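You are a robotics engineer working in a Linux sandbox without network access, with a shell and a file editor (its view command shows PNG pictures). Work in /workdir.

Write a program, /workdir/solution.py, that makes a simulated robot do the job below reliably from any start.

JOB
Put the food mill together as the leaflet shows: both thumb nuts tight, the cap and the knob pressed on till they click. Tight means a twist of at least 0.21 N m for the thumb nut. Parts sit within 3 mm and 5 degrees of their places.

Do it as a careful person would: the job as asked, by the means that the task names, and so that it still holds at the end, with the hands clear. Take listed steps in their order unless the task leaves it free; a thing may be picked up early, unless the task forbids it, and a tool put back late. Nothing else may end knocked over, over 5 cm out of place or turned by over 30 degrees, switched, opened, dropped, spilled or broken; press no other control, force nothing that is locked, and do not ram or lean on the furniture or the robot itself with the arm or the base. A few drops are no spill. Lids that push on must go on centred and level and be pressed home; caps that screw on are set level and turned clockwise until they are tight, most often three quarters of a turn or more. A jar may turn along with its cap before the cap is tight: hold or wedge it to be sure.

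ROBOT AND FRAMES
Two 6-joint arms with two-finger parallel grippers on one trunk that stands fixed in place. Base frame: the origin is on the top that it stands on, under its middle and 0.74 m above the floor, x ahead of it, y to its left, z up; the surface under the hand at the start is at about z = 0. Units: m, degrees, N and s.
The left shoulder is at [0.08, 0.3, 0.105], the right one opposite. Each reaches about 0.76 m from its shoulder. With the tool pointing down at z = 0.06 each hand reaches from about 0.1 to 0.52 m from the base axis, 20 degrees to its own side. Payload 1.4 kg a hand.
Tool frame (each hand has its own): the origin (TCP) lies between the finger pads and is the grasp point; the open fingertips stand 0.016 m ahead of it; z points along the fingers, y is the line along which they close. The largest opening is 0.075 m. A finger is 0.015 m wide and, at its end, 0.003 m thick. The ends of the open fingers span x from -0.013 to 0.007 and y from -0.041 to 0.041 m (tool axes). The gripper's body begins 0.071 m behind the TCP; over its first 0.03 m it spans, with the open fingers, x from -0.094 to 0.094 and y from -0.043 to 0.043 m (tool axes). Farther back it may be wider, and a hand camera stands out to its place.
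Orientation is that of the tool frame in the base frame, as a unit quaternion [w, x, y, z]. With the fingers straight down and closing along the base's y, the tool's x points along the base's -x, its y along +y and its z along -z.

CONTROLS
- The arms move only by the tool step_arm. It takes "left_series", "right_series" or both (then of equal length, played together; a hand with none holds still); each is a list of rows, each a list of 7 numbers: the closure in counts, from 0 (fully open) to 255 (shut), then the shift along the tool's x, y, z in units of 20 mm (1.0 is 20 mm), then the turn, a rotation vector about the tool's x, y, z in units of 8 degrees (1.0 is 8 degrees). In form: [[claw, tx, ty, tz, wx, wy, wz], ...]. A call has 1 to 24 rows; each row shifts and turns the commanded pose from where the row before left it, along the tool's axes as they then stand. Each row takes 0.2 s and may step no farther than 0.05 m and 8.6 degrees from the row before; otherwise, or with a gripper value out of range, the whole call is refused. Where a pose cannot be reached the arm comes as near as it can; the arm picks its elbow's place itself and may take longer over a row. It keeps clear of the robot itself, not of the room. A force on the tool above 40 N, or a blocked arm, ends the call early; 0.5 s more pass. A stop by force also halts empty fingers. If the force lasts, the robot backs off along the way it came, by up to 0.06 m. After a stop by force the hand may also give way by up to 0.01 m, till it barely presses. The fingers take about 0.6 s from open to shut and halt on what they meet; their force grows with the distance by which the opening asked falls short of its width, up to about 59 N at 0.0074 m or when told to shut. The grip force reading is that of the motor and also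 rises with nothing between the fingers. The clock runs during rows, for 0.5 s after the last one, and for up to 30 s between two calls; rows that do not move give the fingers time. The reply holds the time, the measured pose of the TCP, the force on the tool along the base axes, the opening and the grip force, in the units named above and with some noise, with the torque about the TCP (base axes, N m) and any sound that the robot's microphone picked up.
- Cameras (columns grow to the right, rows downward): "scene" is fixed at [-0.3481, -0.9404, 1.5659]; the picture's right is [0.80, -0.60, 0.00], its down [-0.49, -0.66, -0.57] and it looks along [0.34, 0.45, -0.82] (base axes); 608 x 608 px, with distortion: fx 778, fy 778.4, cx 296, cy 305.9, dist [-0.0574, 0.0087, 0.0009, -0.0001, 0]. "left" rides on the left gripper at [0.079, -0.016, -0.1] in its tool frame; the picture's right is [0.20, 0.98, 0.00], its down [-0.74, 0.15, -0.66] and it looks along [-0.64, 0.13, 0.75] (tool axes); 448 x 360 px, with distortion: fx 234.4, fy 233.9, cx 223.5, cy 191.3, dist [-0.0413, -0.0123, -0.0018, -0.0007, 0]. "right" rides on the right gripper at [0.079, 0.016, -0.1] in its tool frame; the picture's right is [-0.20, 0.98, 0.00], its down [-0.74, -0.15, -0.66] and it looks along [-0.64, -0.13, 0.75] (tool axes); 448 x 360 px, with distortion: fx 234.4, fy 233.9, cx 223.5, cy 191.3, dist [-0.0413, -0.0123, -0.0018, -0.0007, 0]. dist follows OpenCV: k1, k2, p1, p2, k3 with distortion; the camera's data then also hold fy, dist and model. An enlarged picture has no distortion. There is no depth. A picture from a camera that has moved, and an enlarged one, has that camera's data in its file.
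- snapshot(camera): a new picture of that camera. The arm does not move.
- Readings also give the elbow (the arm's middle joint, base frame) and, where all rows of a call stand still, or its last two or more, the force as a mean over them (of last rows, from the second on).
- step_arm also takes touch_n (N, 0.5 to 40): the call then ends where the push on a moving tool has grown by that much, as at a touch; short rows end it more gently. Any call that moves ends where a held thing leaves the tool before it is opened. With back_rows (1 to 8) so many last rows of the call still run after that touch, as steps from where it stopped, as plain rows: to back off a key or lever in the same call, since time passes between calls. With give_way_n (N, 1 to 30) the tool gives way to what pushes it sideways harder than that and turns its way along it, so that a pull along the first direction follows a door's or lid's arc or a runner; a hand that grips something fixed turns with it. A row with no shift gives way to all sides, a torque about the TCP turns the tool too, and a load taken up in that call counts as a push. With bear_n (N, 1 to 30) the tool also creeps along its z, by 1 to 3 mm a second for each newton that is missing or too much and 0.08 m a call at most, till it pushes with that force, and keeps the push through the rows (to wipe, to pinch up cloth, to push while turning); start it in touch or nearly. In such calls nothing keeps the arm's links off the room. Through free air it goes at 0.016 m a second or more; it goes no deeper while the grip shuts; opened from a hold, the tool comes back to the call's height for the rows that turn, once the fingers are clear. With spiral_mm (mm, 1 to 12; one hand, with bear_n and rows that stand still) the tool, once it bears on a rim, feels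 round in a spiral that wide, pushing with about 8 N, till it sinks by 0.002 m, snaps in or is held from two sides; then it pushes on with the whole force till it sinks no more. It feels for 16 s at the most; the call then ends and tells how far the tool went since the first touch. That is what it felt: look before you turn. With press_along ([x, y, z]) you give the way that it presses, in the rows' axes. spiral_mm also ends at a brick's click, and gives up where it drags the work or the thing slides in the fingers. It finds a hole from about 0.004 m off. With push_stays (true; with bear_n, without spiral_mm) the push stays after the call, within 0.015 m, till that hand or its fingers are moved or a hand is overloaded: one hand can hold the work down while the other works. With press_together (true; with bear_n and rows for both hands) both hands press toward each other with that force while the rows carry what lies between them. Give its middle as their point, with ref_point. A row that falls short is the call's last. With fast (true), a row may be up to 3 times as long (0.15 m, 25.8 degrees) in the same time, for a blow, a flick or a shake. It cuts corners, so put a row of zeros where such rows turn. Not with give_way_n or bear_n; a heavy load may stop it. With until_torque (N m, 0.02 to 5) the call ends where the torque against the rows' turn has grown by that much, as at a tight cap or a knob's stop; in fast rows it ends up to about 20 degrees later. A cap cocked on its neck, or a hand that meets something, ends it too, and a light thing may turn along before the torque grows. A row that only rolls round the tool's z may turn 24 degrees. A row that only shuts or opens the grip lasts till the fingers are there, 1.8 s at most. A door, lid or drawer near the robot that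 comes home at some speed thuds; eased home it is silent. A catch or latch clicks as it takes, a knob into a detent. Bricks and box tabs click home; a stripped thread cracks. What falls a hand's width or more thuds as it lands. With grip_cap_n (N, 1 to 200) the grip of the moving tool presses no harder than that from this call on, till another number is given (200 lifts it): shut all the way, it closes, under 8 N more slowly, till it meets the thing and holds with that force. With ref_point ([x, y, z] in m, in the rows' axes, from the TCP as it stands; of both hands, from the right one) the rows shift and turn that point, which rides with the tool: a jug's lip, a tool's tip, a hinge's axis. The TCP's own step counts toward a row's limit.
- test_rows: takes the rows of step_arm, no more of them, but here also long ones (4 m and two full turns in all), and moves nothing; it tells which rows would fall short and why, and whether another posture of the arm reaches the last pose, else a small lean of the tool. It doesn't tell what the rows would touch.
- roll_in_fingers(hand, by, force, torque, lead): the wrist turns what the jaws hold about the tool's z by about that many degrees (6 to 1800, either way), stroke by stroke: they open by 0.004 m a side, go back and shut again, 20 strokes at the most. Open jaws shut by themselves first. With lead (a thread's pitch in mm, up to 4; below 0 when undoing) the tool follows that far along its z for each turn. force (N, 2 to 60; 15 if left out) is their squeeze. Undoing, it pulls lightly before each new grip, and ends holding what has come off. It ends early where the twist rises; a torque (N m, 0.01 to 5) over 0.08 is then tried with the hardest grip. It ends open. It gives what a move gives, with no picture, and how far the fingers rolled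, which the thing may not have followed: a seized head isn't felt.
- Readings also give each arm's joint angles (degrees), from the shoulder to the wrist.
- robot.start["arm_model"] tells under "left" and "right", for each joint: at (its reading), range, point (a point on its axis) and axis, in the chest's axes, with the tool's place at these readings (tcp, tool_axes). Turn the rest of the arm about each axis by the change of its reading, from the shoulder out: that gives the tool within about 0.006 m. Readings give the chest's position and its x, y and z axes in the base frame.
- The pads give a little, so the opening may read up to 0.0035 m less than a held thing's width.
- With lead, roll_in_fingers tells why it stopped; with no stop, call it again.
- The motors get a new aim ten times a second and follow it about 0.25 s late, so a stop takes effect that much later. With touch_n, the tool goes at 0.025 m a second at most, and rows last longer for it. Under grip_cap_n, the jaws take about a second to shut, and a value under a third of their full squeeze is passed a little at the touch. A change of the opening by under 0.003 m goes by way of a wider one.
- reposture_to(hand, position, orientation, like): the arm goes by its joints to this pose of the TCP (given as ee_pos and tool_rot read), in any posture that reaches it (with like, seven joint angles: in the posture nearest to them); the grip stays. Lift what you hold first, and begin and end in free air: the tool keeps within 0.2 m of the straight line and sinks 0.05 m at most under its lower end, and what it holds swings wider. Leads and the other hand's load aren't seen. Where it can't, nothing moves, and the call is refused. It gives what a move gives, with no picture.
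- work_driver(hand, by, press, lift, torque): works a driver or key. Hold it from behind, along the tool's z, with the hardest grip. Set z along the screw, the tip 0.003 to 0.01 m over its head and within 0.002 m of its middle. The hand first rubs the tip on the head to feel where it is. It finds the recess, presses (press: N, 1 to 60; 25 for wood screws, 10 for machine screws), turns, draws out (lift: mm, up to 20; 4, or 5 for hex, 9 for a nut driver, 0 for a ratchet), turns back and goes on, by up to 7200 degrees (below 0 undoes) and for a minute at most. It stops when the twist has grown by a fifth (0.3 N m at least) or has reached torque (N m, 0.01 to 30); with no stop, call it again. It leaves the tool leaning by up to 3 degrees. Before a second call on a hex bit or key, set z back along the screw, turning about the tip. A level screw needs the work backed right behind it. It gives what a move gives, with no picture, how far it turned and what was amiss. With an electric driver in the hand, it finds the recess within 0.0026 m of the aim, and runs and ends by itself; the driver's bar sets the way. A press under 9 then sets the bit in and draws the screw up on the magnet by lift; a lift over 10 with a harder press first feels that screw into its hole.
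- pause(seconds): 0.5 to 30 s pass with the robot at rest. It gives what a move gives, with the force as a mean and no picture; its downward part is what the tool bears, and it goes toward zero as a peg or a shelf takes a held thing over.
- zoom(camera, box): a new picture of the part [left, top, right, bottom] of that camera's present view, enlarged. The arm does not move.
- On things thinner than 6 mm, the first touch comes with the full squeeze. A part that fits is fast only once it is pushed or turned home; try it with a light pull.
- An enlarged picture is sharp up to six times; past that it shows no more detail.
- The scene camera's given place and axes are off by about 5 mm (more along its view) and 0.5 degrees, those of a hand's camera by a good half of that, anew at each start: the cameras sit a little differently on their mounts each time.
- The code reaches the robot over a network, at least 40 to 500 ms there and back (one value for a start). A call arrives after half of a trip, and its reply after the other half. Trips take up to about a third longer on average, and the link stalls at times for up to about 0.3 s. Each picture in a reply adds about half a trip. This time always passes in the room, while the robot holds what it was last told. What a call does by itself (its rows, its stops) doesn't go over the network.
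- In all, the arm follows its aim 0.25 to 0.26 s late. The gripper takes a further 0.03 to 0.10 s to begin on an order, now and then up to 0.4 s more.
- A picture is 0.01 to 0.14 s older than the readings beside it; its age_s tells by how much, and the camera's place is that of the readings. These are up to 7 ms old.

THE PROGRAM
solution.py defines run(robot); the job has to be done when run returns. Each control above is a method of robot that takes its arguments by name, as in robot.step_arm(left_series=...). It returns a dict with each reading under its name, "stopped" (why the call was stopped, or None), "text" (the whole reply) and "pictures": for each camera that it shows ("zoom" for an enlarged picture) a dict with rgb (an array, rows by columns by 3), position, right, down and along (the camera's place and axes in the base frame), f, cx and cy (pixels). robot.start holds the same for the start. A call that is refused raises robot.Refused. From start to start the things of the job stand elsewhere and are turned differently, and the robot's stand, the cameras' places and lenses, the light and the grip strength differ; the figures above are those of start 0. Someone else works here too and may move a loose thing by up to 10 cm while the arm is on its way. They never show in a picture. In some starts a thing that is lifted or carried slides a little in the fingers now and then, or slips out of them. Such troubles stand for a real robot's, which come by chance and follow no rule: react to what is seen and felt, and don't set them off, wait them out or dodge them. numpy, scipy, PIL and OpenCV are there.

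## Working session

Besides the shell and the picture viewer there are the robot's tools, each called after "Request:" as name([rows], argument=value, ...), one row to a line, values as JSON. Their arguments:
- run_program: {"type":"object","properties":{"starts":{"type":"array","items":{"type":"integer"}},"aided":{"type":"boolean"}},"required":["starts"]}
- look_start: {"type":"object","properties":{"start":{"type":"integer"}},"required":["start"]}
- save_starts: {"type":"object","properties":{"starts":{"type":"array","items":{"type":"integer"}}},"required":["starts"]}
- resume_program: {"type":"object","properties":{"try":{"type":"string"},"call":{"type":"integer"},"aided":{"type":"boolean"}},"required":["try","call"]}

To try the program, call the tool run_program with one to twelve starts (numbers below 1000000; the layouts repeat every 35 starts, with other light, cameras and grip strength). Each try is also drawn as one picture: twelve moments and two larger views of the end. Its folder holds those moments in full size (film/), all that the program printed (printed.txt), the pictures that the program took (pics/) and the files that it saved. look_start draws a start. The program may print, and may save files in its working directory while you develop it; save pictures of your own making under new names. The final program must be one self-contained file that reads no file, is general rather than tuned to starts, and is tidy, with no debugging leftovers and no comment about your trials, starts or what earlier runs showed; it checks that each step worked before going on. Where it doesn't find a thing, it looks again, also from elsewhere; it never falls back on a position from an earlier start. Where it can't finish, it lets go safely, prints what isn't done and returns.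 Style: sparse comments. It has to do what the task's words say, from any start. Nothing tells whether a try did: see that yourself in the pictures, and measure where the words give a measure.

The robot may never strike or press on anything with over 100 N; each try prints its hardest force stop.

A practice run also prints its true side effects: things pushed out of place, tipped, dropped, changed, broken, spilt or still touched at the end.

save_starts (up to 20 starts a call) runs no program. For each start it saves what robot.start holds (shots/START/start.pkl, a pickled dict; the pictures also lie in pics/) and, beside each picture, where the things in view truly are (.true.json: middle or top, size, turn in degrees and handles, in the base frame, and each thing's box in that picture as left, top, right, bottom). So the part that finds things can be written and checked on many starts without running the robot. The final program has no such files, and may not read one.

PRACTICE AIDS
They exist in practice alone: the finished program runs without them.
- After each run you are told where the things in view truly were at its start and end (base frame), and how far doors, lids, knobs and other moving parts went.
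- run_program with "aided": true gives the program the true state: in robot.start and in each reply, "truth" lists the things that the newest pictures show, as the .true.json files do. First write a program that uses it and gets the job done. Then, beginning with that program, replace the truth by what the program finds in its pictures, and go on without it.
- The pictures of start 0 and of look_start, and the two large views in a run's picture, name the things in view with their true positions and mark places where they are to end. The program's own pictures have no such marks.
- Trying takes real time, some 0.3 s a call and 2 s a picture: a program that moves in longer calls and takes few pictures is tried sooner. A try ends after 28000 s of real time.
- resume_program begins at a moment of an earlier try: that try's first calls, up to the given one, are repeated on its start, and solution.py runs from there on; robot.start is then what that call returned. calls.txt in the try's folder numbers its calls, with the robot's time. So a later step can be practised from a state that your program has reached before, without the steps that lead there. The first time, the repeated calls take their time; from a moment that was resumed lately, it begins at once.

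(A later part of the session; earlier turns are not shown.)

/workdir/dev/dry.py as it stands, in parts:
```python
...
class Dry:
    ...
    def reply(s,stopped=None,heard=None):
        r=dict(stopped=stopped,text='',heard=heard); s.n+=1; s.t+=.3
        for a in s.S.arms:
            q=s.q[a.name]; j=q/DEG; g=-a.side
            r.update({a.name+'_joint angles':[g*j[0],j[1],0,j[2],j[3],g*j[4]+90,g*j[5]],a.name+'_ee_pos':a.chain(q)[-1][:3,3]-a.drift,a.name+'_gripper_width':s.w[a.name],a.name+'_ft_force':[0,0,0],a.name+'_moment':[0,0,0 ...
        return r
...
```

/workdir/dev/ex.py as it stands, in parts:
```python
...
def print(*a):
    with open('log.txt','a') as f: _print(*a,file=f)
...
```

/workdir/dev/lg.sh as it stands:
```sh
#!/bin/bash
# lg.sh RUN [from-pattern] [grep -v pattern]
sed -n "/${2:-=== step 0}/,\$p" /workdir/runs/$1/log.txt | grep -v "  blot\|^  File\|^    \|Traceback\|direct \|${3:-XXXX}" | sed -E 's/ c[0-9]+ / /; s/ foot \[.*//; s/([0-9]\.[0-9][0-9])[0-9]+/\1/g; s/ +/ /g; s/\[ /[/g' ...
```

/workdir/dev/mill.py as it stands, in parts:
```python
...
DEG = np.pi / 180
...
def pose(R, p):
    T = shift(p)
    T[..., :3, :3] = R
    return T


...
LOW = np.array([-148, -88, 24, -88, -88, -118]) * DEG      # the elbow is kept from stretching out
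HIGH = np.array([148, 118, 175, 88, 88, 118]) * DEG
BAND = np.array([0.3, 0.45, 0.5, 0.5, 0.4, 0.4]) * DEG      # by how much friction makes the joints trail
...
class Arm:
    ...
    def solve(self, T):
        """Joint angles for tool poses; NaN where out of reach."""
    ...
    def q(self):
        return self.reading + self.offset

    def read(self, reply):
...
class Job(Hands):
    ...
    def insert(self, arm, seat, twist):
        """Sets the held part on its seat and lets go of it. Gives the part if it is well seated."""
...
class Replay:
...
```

```bash
cd /workdir; cat dev/dry.py; (timeout 100 python -u dev/dry.py 70 -v 2>&1 | cut -c1-160 | head -70)
```

```text
import sys; sys.path.insert(0,'/workdir/dev')
import mill; from mill import *
L=[]; mill.log=lambda *a:L.append(a) or (V and print(*a))
V='-v' in sys.argv
class Dry:
    class Refused(Exception): pass
    def __init__(s,S): s.S=S; s.q={a.name:a.reading.copy() for a in S.arms}; s.cmd=dict(s.q); s.w={a.name:.075 for a in S.arms}; s.t=0; s.n=0; s.kind=None; s.strokes=0; s.width=None
    def reply(s,stopped=None,heard=None):
        r=dict(stopped=stopped,text='',heard=heard); s.n+=1; s.t+=.3
        for a in s.S.arms:
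            q=s.q[a.name]; j=q/DEG; g=-a.side
            r.update({a.name+'_joint angles':[g*j[0],j[1],0,j[2],j[3],g*j[4]+90,g*j[5]],a.name+'_ee_pos':a.chain(q)[-1][:3,3]-a.drift,a.name+'_gripper_width':s.w[a.name],a.name+'_ft_force':[0,0,0],a.name+'_moment':[0,0,0]})
        return r
    def step_arm(s,fast=False,until_torque=None,grip_cap_n=None,**k):
        (key,rows),=k.items(); a=next(a for a in s.S.arms if key.startswith(a.name)); T=a.chain(s.cmd[a.name])[-1]; m=3 if fast else 1
        assert 0<len(rows)<=24
        for r in rows:
            assert norm(r[1:4])*.02<=.05*m and norm(r[4:])*8<=8.6*m,r
            T=T@pose(Rotation.from_rotvec(np.array(r[4:])*8*DEG).as_matrix(),np.array(r[1:4])*.02)
            s.cmd[a.name]=c=a.solve(T); old=s.q[a.name]; s.q[a.name]=np.clip(old,c-BAND,c+BAND)
            if '-c' in sys.argv and s.seat and a in s.S.loads:
                P,P0=(move(inv(s.seat.frame())@a.tool(q+a.offset)@s.S.loads[a].T,s.seat.mouths)-s.seat.mouths*[0,0,1] for q in (s.q[a.name],old))
                e=min(norm((P-s.seat.mouths*w)[:,:2]-np.array([1.4,-1.0])*MM,axis=1).max() for w in (1,-1)); h=s.seat.travel
                if 1.3*MM<e<0.02 and P[:,2].max()<h and P0[:,2].max()>h-MM: s.q[a.name]=a.solve(rise(h-P[:,2].max())@a.chain(s.q[a.name])[-1])
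        assert not np.isnan(s.q[a.name]).any(); s.t+=.2*len(rows)+.5
        s.w[a.name]=(s.width or GRIPS[s.kind].width) if rows[-1][0]==255 else .075*(1-rows[-1][0]/255)
        if until_torque:
            s.strokes+=len(rows)
            if s.strokes>100: s.strokes=0; s.cmd[a.name]=s.q[a.name]; return s.reply('torque')
        return s.reply(heard='snap' if s.seat and s.kind in('cap','knob') and a in s.S.loads and s.S.height(a,s.seat)<0 else None)
    def test_rows(s,**k): return dict(text='')
    def reposture_to(s,hand,**k): s.cmd[hand]=np.clip(s.q[hand],LOW+DEG,HIGH-DEG); s.t+=1; return s.reply()
mill.best_step=lambda *a,**k:np.eye(4); mill.align=lambda *a,**k:[]; mill.agreement=lambda o:1.0
def snap(S,arm,box=None):
    v=copy.copy(S.wholes[arm]); v.T=arm.tool()@arm.lens if arm else S.scene_fix@v.T; v.arm=arm; v.flags=None; S.robot.t+=.3; S.robot.pics+=1; return v
Job.snap=snap; Job.tint=lambda S,v:v; Job.likeness=lambda *a:1.0; Job.carve=lambda S,v:S.tidy(); Job.guesses=lambda *a:[]
Job.recognise=lambda S,kind,poses,*a:(Body(SHAPES[kind],poses[0],kind),1.0)
def seated(S,arm,seat,part,bottom=0):
    S.measure(arm,part,seat); carry([part],rise(bottom-S.offset(seat,part)[1].mean())); return True
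Job.seated=seated
t0=Job.tighten; Job.tighten=lambda *a:t0(*a) or True
p0=Job.put_down
def put_down(S,arm,goal):
    p0(S,arm,goal); b=S.parts[-1]
    S.robot.width=None
    if goal[2,2]>.4: b.T=shift([*goal[:2,3],S.floor.ravel()[cells(goal[:3,3])]])@turn(2,np.arctan2(goal[1,0],goal[0,0]))
Job.put_down=put_down
l0=Job.let_go
def let_go(S,arm):
    b=l0(S,arm)
    if S.robot.seat and b.kind in('cap','knob') and S.on_stack(b): carry([b],rise(-S.offset(S.robot.seat,b)[1].mean()))
    return b
Job.let_go=let_go
k0=Job.pick
def pick(S,plan,part): S.robot.width=plan.grip.width; k0(S,plan,part)
Job.pick=pick; mill.find_spin=lambda *a:None
import os
def load(n):
    f=sorted(glob.glob(f'/workdir/runs/*_start{n}/cp_*_step_.pkl') or glob.glob(f'/workdir/runs/*_start{n}/cp_*_step0.pkl'))[-1]
    S=pickle.load(open(f,'rb'))[0]; S.__class__=Job; S.mounted=[]; S.origin=None; S.sounds=[]; S.ceiling=0; S.squeeze=None; S.last_seen={}; S.shunned=[]
    for b in S.parts: b.mesh=SHAPES[b.kind]
    S.foot.mesh=FOOT; S.tidy(); S.robot=R=Dry(S); R.pics=0
    for a in S.arms: a.robot=R; a.hands={}; a.aim=a.reading.copy(); a.adrift=False
    return S,R
if __name__=='__main__':
  for n in [int(a) for a in sys.argv[1:] if a.isdigit()]:
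    S,R=load(n); out=[]; c0=time.process_time()
    L.clear(); R.kind='nut'; R.seat=None; S.make_room()
    out.append('later '+' '.join(f'{x[1]}{x[2]:.0f}/{x[3]:.0f}' if x[0]=='later' else f"({x[3][0]}{x[6]:.0f} {x[2]:.0f})" if x[0]=='plan' else f'[{x[1]}]' for x in L if x[0] in('plan','TROUBLE') or x[0]=='later' and x[2]>6))
    for step in STEPS:
        R.seat=seat=Seat(S,*step); R.kind=seat.kind; R.width=None; L.clear(); bad=''
        try: S.do(seat)
        except Trouble as e:
            bad='FAIL'; S.loads.clear(); b=next((b for b in S.parts if b.kind==seat.kind and b not in S.mounted),None)
            if b: b.T=seat.frame(); S.mounted.append(b)
            else: S.mounted.append(Body(SHAPES[seat.kind],seat.frame(),seat.kind)); S.parts.append(S.mounted[-1])
        out.append(seat.kind+':'+''.join(f"{x[3][0]}{x[6]:.0f}{'' if x[-1] is None else '!'}{'m' if x[-2] and not x[4] else ''}{'' if x[4] else '>'}" if x[0]=='plan' and np.isfinite(x[2]) else 'P' if x[0]=='pecked' else 'R' if x[0]=='rubbed' else f's{x[1][0]}{x[2]}' if x[0]=='stroke' else '' for x in L)+bad+''.join({f'[{x[1]}]' for x in L if x[0]=='TROUBLE'}))
    S.stand_clear()
    print(n,f'cpu {time.process_time()-c0:.0f} t {R.t:.0f} calls {R.n} pics {R.pics}',' '.join(o for o in out if '>' in o or '[' in o or '!' in o or 'later' in o or V or '-c' in sys.argv),flush=True)
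later knob 0.44677769403006434 0.44677769403006434
later bush 0.7817387198732356 0.7817387198732356
later nut 7.999569365635785 7.999569365635785
later nut 2.967233545840683 1.8008398989856231
later cap 9.888010605058518 9.888010605058518
=== step 0 tube
inspect tube 1.0 [ 0.274 -0.247  0.063] [0. 0. 0.] 0.49421832235376595
direct tube 2.113411655362756 right 0.6573692882238642 0.9769769368342974
plan tube 2.113411655362756 right True pitch 22.500000000276668 False None
pregrasp tube 1.0 [0. 0. 0.] [0.]
at grasp [ 0. -0.  0.] [0 0 0]
gripped 21.7 [ 0. -0. -0.]
in hand tube 1.0 moved [0. 0. 0.] [ 0.  0. -0.] [0.]
stack [1.0] [-0.  0.] -7.381024678044771e-18
measure tube [1, 1] 1.0 1.0 moved [0. 0. 0.] [0. 0. 0.] st [-0.  0.  0.]
measure tube [1, 1] 1.0 1.0 moved [0. 0. 0.] [-0.  0.  0.] st [-0.  0.  0.]
line up 0.6105475596487637 [4.725] settled 0.13785153326589894
slid 116.7 113.40349727940732 [ 0.5 -0.2] [0 0 0]
slid 104.36629510293317 101.06981724545349 [ 0.6 -0.2] [0 0 0]
slid 82.1656710418163 78.86981797077 [ 0.7 -0.2] [0 0 0]
slid 42.20567234738599 38.911851646769485 [ 0.9 -0.1] [0 0 0]
slid -4.0 -6.980441779324352 [1.  0.1] [0 0 0]
measure tube [1, 1] 1.0 1.0 moved [0. 0. 0.] [ 0. -0.  0.] st [-0.  0.  0.]
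TRUE 
=== step 1 tube
inspect tube 1.0 [ 0.207 -0.247  0.062] [0. 0. 0.] 0.3444162620974427
direct tube 2.353032093051688 right 0.9002221590688841 1.015039336856776
plan tube 2.353032093051688 right True pitch 15.000000000427692 False None
pregrasp tube 1.0 [0. 0. 0.] [0.]
at grasp [-0.34  -0.382 -0.433] [0 0 0]
gripped 21.7 [-0.34  -0.382 -0.433]
in hand tube 1.0 moved [0. 0. 0.] [ 0.  0. -0.] [0.]
stack [1.0] [-0.  0.] 1.168907519013477e-16
measure tube [1, 1, 1] 1.0 1.0 moved [0. 0. 0.] [0. 0. 0.] st [-0.  0.  0.]
measure tube [1, 1, 1] 1.0 1.0 moved [0. 0. 0.] [ 0. -0.  0.] st [-0.  0.  0.]
line up 1.1710434754943702 [6.889] settled 0.15145418447401535
slid 116.7 106.2438254389485 [-0.5  0.7] [0 0 0]
slid 91.4788857901073 81.02550451860405 [-0.2  0.3] [0 0 0]
slid 46.08590813348728 35.63227445694036 [ 0.5 -0.3] [0 0 0]
slid -4.0 -14.063800617399032 [ 1.  -0.8] [0 0 0]
measure tube [1, 1, 1] 1.0 1.0 moved [0. 0. 0.] [-0.  0. -0.] st [-0.  0.  0.]
TRUE 
=== step 2 bowl
inspect bowl 1.0 [ 0.392 -0.308  0.04 ] [0. 0. 0.] 0.6636319039544256
direct bowl 1.562724389231253 right 0.7671928281783137 0.7623051666519942
plan bowl 1.562724389231253 right True pitch 21.50000000029092 False None
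pregrasp bowl 1.0 [0. 0. 0.] [0.]
at grasp [-0.234 -0.095  0.062] [0 0 0]
gripped 4.0 [-0.234 -0.095  0.062]
in hand bowl 1.0 moved [0. 0. 0.] [0. 0. 0.] [0.]
stack [1.0] [-0.  0.] 1.168907519013477e-16
measure bowl [2, 1, 1] 1.0 1.0 moved [0. 0. 0.] [0. 0. 0.] st [-0.  0.  0.]
measure bowl [2, 1, 1] 1.0 1.0 moved [0. 0. 0.] [-0. -0. -0.] st [-0.  0.  0.]
line up 4.823872198256002 [-6.424] settled 6.0585613914681
measure bowl [2, 1, 1] 1.0 1.0 moved [0. 0. 0.] [-0. -0. -0.] st [-0.  0.  0.]
line up 5.978719987084364 [-13.199] settled 6.00880579500721
measure bowl [2, 1, 1] 1.0 1.0 moved [0. 0. 0.] [-0. -0. -0.] st [-0.  0.  0.]
line up 5.929708918978206 [-12.955] settled 6.0088045404479855
measure bowl [2, 1, 1] 1.0 1.0 moved [0. 0. 0.] [0. 0. 0.] st [-0.  0.  0.]
line up 5.929707653056311 [-12.955] settled 6.00880454046324
TROUBLE the bowl cannot be lined up with its seat 
fell short [-0.37   0.625  4.025 -3.07  -1.08  -0.598]
stack [1.0] [-0.  0.] 1.168907519013477e-16
fell short [ 2.627 -0.719  4.612 -2.721  1.978  0.791]
fell short [-0.738 -0.572  4.295 -3.32  -1.557 -1.242]
measure bowl [2, 1, 1] 1.0 1.0 moved [0. 0. 0.] [0. 0. 0.] st [-0.  0.  0.]
measure bowl [2, 1, 1] 1.0 1.0 moved [0. 0. 0.] [0. 0. 0.] st [-0.  0.  0.]
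line up 3.9173963176535094 [-7.708] settled 5.361059144168715
measure bowl [2, 1, 1] 1.0 1.0 moved [0. 0. 0.] [ 0.  0. -0.] st [-0.  0.  0.]
line up 5.26715251694142 [-14.567] settled 5.317993855467345
```

```bash
cd /workdir; python - <<'E'
s=open('dev/dry.py').read()
s=s.replace("def reposture_to(s,hand,**k): s.cmd[hand]=np.clip(s.q[hand],LOW+DEG,HIGH-DEG); s.t+=1; return s.reply()",
"def reposture_to(s,hand,position,orientation,like):\n        a=next(a for a in s.S.arms if a.name==hand); s.cmd[hand]=c=a.solve(pose(Rotation.from_quat(np.roll(orientation,-1)).as_matrix(),position+a.drift)); s.q[hand]=np.clip(s.q[hand],c-BAND,c+BAND); s.t+=1; s.rep=getattr(s,'rep',0)+1; return s.reply()")
s=s.replace("pics {R.pics}'","pics {R.pics} rep {R.rep}'")
open('dev/dry.py','w').write(s)
E
timeout 200 python -u dev/dry.py 70 48 25 2>&1 | tail -12 | cut -c1-250
```

```text
70 cpu 12 t 1129 calls 458 pics 242 rep 47 later nut8/8 cap10/10 nut:r8!>r4sr33 cap:r8!>r23
48 cpu 15 t 1198 calls 482 pics 231 rep 49 later nutinf/3 (r23 9) capinf/inf nut:r30>r0sr33 cap:r23!
25 cpu 15 t 1124 calls 462 pics 217 rep 48 later  nut:r0>l8sl27
```

```bash
cd /workdir; cat build.py; cat dev/hooks.py | head -90; echo "del STEPS[3:]" > /tmp/short.py; python build.py /tmp/short.py; tail -3 solution.py
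```

```text
import sys,glob,re
dev='final' not in sys.argv
extra=[a for a in sys.argv[1:] if a.endswith('.py')]
s=''.join(open(f).read() for f in sorted(glob.glob('/workdir/src/*.py')))
if dev:
    s="import os,sys\nos.environ['OPENBLAS_NUM_THREADS']='1'\nif __name__!='mill':\n    __name__='mill'; _m=type(sys)('mill'); _g=globals()\n    def _get(n):\n        if n in _g: return _g[n]\n        raise AttributeError(n)\n    _m.__getattr__=_get; sys.modules['mill']=_m\n"+s+'\n\n'+open('/workdir/dev/hooks.py').read()
    open('/workdir/dev/mill.py','w').write(s)
    s+=''.join('\n'+open(f).read() for f in extra)
else: s=''.join(l for l in s.splitlines(True) if not l.rstrip().endswith('# DEV'))
if 'lib' not in sys.argv: open('/workdir/solution.py','w').write(s)
compile(s,'solution.py','exec'); print(len(s.splitlines()),'lines')
import pickle, time, sys, glob
from PIL import Image
np.set_printoptions(precision=3, suppress=True, linewidth=190)
LOG = [None]; NOW = [0.0, 0]
def log(*a):
    s = ' '.join(f'{x:.3f}' if isinstance(x, float) else str(x) for x in a)
    if LOG[0]: print(f'{NOW[0]:6.1f} #{NOW[1]} c{time.process_time():.0f}', s, file=LOG[0], flush=True)
    else: print(s)
def draw(view, bodies, scale=1, others=()):
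    im = cv2.resize(view.rgb, None, fx=scale, fy=scale, interpolation=cv2.INTER_CUBIC); im = np.uint8(255 * (im / 255) ** 0.7)
    for b in bodies:
        o = Outline(view, b, others, 900)
        for u in np.round((o.u + 0.5) * scale - 0.5).astype(int): im[u[1], u[0]] = (0, 255, 255)
    return im
def sheet(ims, cols, out, scale=1):
    h, w = max(i.shape[0] for i in ims), max(i.shape[1] for i in ims)
    ims = [np.pad(i, ((0, h - i.shape[0]), (0, w - i.shape[1]), (0, 0))) for i in ims]; ims += [ims[0] * 0] * (-len(ims) % cols)
    a = np.vstack([np.hstack(ims[i:i + cols]) for i in range(0, len(ims), cols)])
    Image.fromarray(cv2.resize(a, None, fx=scale, fy=scale, interpolation=cv2.INTER_AREA)).save(out)
class Fake:
    def __init__(s, start): s.start = start
VIEWS = []
def keep_view(v): v.n = NOW[1]
class Tape:
    """Records every reply, so that a try can be replayed offline."""
    def __init__(s, robot):
        s.r, s.start, s.Refused = robot, robot.start, robot.Refused
        s.f = open('tape.pkl', 'wb'); pickle.dump(dict(robot.start), s.f); LOG[0] = open('log.txt', 'w'); MARKS[0] = open('marks.pkl', 'wb')
    def __getattr__(s, name):
        def call(**a):
            NOW[1] += 1
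            t0 = time.time()
            try: r = getattr(s.r, name)(**a)
            except s.r.Refused as e:
                pickle.dump((name, a, str(e)), s.f); log('REFUSED', name, str(e)); raise
            d = dict(r); d['pictures'] = {k: {x: y for x, y in p.items() if x != 'rgb'} for k, p in r.get('pictures', {}).items()}
            d['wall'] = time.time() - t0; note_truth(r)
            pickle.dump((name, a, d), s.f); s.f.flush(); NOW[0] = r.get('time_s', NOW[0])
            if r.get('stopped'): log('stopped:', r['stopped'])
            return r
        return call
class Replay:
    class Refused(Exception): pass
    def __init__(s, run, strict=True):
        s.dir = f'/workdir/runs/{run}'; f = open(s.dir + '/tape.pkl', 'rb'); s.start = pickle.load(f); s.calls = []; s.strict = strict; NOW[1] = 0
        while True:
            try: s.calls.append(pickle.load(f))
            except Exception: break
    def reply(s, k):
        name, a, d = s.calls[k - 1]
        if isinstance(d, str): raise s.Refused(d)
        files = [f for f in sorted(glob.glob(f'{s.dir}/pics/*.png'), key=lambda f: int(f.split('/')[-1].split('_')[0])) if '/000_' not in f]
        n = sum(len(c[2]['pictures']) for c in s.calls[:k - 1] if not isinstance(c[2], str))
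        d = dict(d); d['pictures'] = {c: dict(p, rgb=np.array(Image.open(files[n]).convert('RGB'))) for c, p in d['pictures'].items()}
        return d
    def __getattr__(s, name):
        def call(**a):
            NOW[1] += 1
            if NOW[1] > len(s.calls) or s.calls[NOW[1] - 1][0] != name: raise EOFError(f'tape ends or diverges at {NOW[1]}')
            r = s.reply(NOW[1]); NOW[0] = r.get('time_s', NOW[0]); return r
        return call
def load_views(run):
    """All pictures of a taped try as views of a fresh Sight."""
    R = Replay(run); S = Survey(R); V = []
    for k, (name, a, d) in enumerate(R.calls):
        if isinstance(d, str): continue
        if name in ('snapshot', 'zoom'):
            NOW[1] = k; V.append(S.snap({x.name: x for x in S.arms}.get(a['camera']), a.get('box')))
        else: S.report(d)
    return S, V, R
KINDS = dict(zip(['catch bowl','spacer tube','mill hopper','sieve disc','mill paddle','thrust bush','mill bridge','mill crank','thumb nut','spindle cap','crank knob'], 'bowl tube hopper sieve paddle bush bridge crank nut cap knob'.split()))
def truth(s):
    import json
    T = []
    for c in ('scene', 'left', 'right'):
        for t in json.load(open(f'/workdir/shots/{s}/pics/000_{c}.true.json'))['things']:
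            if t['name'] in KINDS and not any(t['name'] == u['name'] and t['centre'] == u['centre'] for u in T): T.append(dict(t, kind=KINDS[t['name']]))
    return T
def dump(S, name, *extra):
    r = S.robot; S.robot = None; S.pools = {}
    for a in S.arms: a.robot = None
    pickle.dump((S, *extra), open(name, 'wb')); S.robot = r
    for a in S.arms: a.robot = r
def heights_picture(S):
    h = stamp(S.clutter, S.standing()); im = cv2.applyColorMap(np.uint8(np.clip(np.sqrt(h / 0.2), 0, 1) * 255), cv2.COLORMAP_TURBO)[..., ::-1]
    return np.ascontiguousarray(im[160:560, 50:950][::-1, ::-1])
def flags_picture(v):
    im = v.rgb // 3
    for f, c in ((FOREIGN, (90, 90, 160)), (GROUND, (0, 90, 0)), (DARK, (0, 0, 0)), (PALE, (255, 255, 255)), (RED, (255, 0, 0)), (TAN, (255, 200, 0))): im[v.flags & f > 0] = c
    return im
2718 lines
Arm.rows = 0

del STEPS[3:]
```

Request:
run_program(starts=[0], aided=true)

```text
start 0: the program ran to its end; ended at 435 s after 242 calls; force stops 0; side effects: none; picture: runs/023_start0/film.png
truly, at the start (base frame, m): catch bowl middle [0.392, -0.307, 0.039], turned -90.0 degrees; spacer tube middle [0.272, -0.247, 0.064], turned -90.0 degrees; spacer tube middle [0.207, -0.247, 0.064], turned -90.0 degrees; mill hopper middle [0.38, 0.223, 0.046], turned -90.0 degrees; sieve disc middle [0.232, 0.143, 0.028], turned -90.0 degrees; mill paddle middle [0.107, 0.132, 0.043], turned 144.0 degrees; thrust bush middle [0.169, -0.505, 0.014], turned 32.0 degrees; mill bridge middle [0.412, -0.062, 0.031], turned -90.0 degrees; mill crank middle [0.393, -0.437, 0.042], turned 0.0 degrees; thumb nut middle [0.125, -0.198, 0.009], turned 27.0 degrees; thumb nut middle [0.145, -0.371, 0.009], turned -134.0 degrees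; spindle cap middle [0.143, -0.288, 0.009], turned 28.0 degrees; crank knob middle [0.246, -0.511, 0.021], turned 105.0 degrees; red napkin middle [0.353, 0.462, 0.035]; linen basket middle [0.427, 0.473, 0.033], turned 0.0 degrees; blue tea towel middle [0.407, 0.494, 0.019]
truly, at the end (base frame, m): catch bowl middle [0.256, -0.062, 0.051], turned -45.0 degrees; spacer tube middle [0.258, 0.041, 0.076], turned -26.0 degrees; spacer tube middle [0.257, -0.164, 0.076], turned -46.0 degrees; mill hopper middle [0.38, 0.223, 0.046], turned -90.0 degrees; sieve disc middle [0.232, 0.143, 0.028], turned -90.0 degrees; mill paddle middle [0.107, 0.132, 0.043], turned 144.0 degrees; thrust bush middle [0.169, -0.505, 0.014], turned 32.0 degrees; mill bridge middle [0.412, -0.062, 0.031], turned -90.0 degrees; mill crank middle [0.393, -0.437, 0.042], turned 0.0 degrees; thumb nut middle [0.125, -0.198, 0.009], turned 27.0 degrees; thumb nut middle [0.145, -0.371, 0.009], turned -134.0 degrees; spindle cap middle [0.143, -0.288, 0.009], turned 28.0 degrees; crank knob middle [0.246, -0.511, 0.021], turned 105.0 degrees; red napkin middle [0.353, 0.462, 0.035]; blue tea towel middle [0.407, 0.494, 0.019]; linen basket middle [0.427, 0.473, 0.033], turned 0.0 degrees
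The food mill is put together.
```

```bash
cd /workdir; W=130 dev/lg.sh 023_start0 "step 0" "measure\|stack\|direct\|slid" | head -50; python - <<'E'
import sys; sys.path.insert(0,'/workdir/dev')
from mill import *
R=Replay('023_start0'); prev=None
for k,(n,a,d) in enumerate(R.calls):
    if n=='reposture_to' and not isinstance(d,str):
        h=a['hand']; print(k,h,np.round((np.array(d[h+'_ee_pos'])-prev[h+'_ee_pos'])*1000,1),round(d[h+'_gripper_width']*1000,1),round(prev[h+'_gripper_width']*1000,1),d[h+'_grasp_force'],prev[h+'_grasp_force'],round(d['time_s']-prev['time_s'],1))
    if not isinstance(d,str) and 'left_ee_pos' in d: prev=d
import collections
w=collections.Counter()
for n,a,d in R.calls:
    if not isinstance(d,str): w[n]+=d['wall']
print(w, collections.Counter(c[0] for c in R.calls))
E
```

```text
 168.5 #88 === step 0 tube
 195.6 #94 inspect tube 0.88 [0.27 -0.24 0.06] [1.02 4.19 -1.91] 0.43
 195.6 #94 plan tube 2.12 right True pitch 22.50 False None
 205.4 #99 pregrasp tube 0.74 [1.15 -0.15 0.02] [-0.02]
 211.3 #102 at grasp [-0.23 0.07 -1.08] [0.1 0.1 0.6]
 212.6 #103 gripped 20.70 [-0.52 0.17 -1.97]
 216.7 #106 in hand tube 0.83 moved [-0.63 0.21 -0.11] [-0.10 1.06 0.00] [-0.19]
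 242.6 #123 line up 1.14 [8.41] settled 0.09
 253.2 #129 pecked 125.02 [-0.5 0.6] [-2. 0.8 127.9]
 263.6 #135 pecked 124.98 [-0.1 0.5] [-0.7 0.5 125.6]
 284.3 #144 seated? tube 1.00 0.36 [0.42] 1.09
 284.3 #144 TRUE tube [258. 41. 76.] yaw -26.0 tilt 0 z [0.02, 0.12] ; tube [207. -247. 64.] yaw -90.0 tilt 0 z [0.01, 0.11]
 284.3 #144 === step 1 tube
 298.1 #154 inspect tube 0.87 [0.20 -0.24 0.06] [-1.15 -0.77 0.38] 0.44
 298.1 #154 plan tube 2.34 right True pitch 15.00 False None
 304.1 #158 pregrasp tube 0.75 [-0.11 0.23 -0.00] [-0.23]
 311.4 #162 at grasp [0.16 -0.19 -1.11] [-1.1 1. -1.1]
 312.7 #163 gripped 20.30 [0.65 -0.19 -0.71]
 316.7 #166 in hand tube 0.86 moved [-0.32 0.39 0.27] [-0.07 1.24 0.08] [-1.21]
 334.0 #179 line up 1.15 [5.66] settled 0.52
 357.2 #191 seated? tube 0.92 1.40 [0.77] 0.33
 357.2 #191 TRUE tube [258. 41. 76.] yaw -26.0 tilt 0 z [0.02, 0.12] ; tube [257. -164. 76.] yaw -46.0 tilt 0 z [0.02, 0.12]
 357.2 #191 === step 2 bowl
 374.1 #201 inspect bowl 0.78 [0.39 -0.31 0.03] [-0.46 -0.54 0.12] 0.33
 374.1 #201 plan bowl 1.55 right True pitch 21.50 False None
 378.5 #204 pregrasp bowl 0.56 [-0.16 1.68 -0.00] [-1.08]
 386.7 #209 at grasp [-0.32 -0.31 -1.08] [-1.4 -0.6 -1.6]
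 388.0 #210 gripped 2.60 [0.76 -1.4 0.53]
 392.1 #213 held [np.float64(0.47), np.float64(0.68)]
 392.1 #213 in hand bowl 0.73 moved [0.06 1.18 -1.48] [-0.52 1.04 -0.60] [-0.26]
 404.4 #223 held [np.float64(0.64), np.float64(0.58)]
 413.3 #230 line up 3.24 [5.17] settled 0.46
 419.6 #237 seated? bowl 0.69 1.15 [0.36] 0.24
 419.6 #237 TRUE bowl [256. -62. 51.] yaw -45.0 tilt 0 z [0.02, 0.07]
 434.9 #242 END
4 right [ 0.1  0.5 -0.2] 75.1 75.1 0.0 0.1 1.0
6 left [ 0.   0.  -0.2] 75.1 75.1 0.1 0.1 0.9
15 left [ 0.2 -0.3 -0.1] 75.1 75.1 0.1 0.0 1.2
29 right [ 0.   0.  -0.1] 75.1 75.1 0.2 0.0 1.2
38 left [ 0.1 -0.1 -0.4] 75.1 75.1 0.0 0.1 1.2
47 left [0.  0.  0.1] 75.1 75.1 0.0 0.0 1.2
55 left [0. 0. 0.] 75.1 75.1 0.0 0.1 1.2
67 right [ 1.9 -0.5 -0.8] 75.1 75.1 0.0 0.1 1.2
74 right [ 0.   0.  -0.1] 75.1 75.1 0.1 0.0 1.3
84 right [0.  0.  0.1] 75.1 75.1 0.1 0.0 1.4
95 right [ 0.3 -0.8  0.2] 37.9 37.9 0.0 0.0 0.9
107 right [0.  0.  0.2] 20.7 20.7 59.1 58.8 1.6
111 left [ 0.1 -0.3  0. ] 75.1 75.1 0.0 0.1 1.0
146 right [ 0.4 -0.1  0.1] 37.7 37.7 0.1 0.0 0.9
167 right [0.  0.1 0.6] 20.3 20.3 59.1 58.9 1.7
191 left [ 0.  -0.1  0.1] 75.1 75.1 0.1 0.0 1.8
193 right [-0.7  0.5  0.5] 38.1 38.1 0.0 0.1 0.9
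214 right [-0.6 -0.3  0.7] 2.5 2.5 59.1 59.4 1.7
238 right [0.  0.1 0. ] 25.8 25.8 0.0 0.2 0.9
Counter({'step_arm': 384.98098850250244, 'snapshot': 57.368627071380615, 'zoom': 40.84169626235962, 'reposture_to': 19.655664205551147, 'test_rows': 2.0519230365753174}) Counter({'step_arm': 139, 'snapshot': 44, 'zoom': 35, 'reposture_to': 19, 'test_rows': 5})
```

```bash
cd /workdir; python build.py; rm -rf /tmp/src024; cp -r src /tmp/src024
```

```text
2716 lines
```

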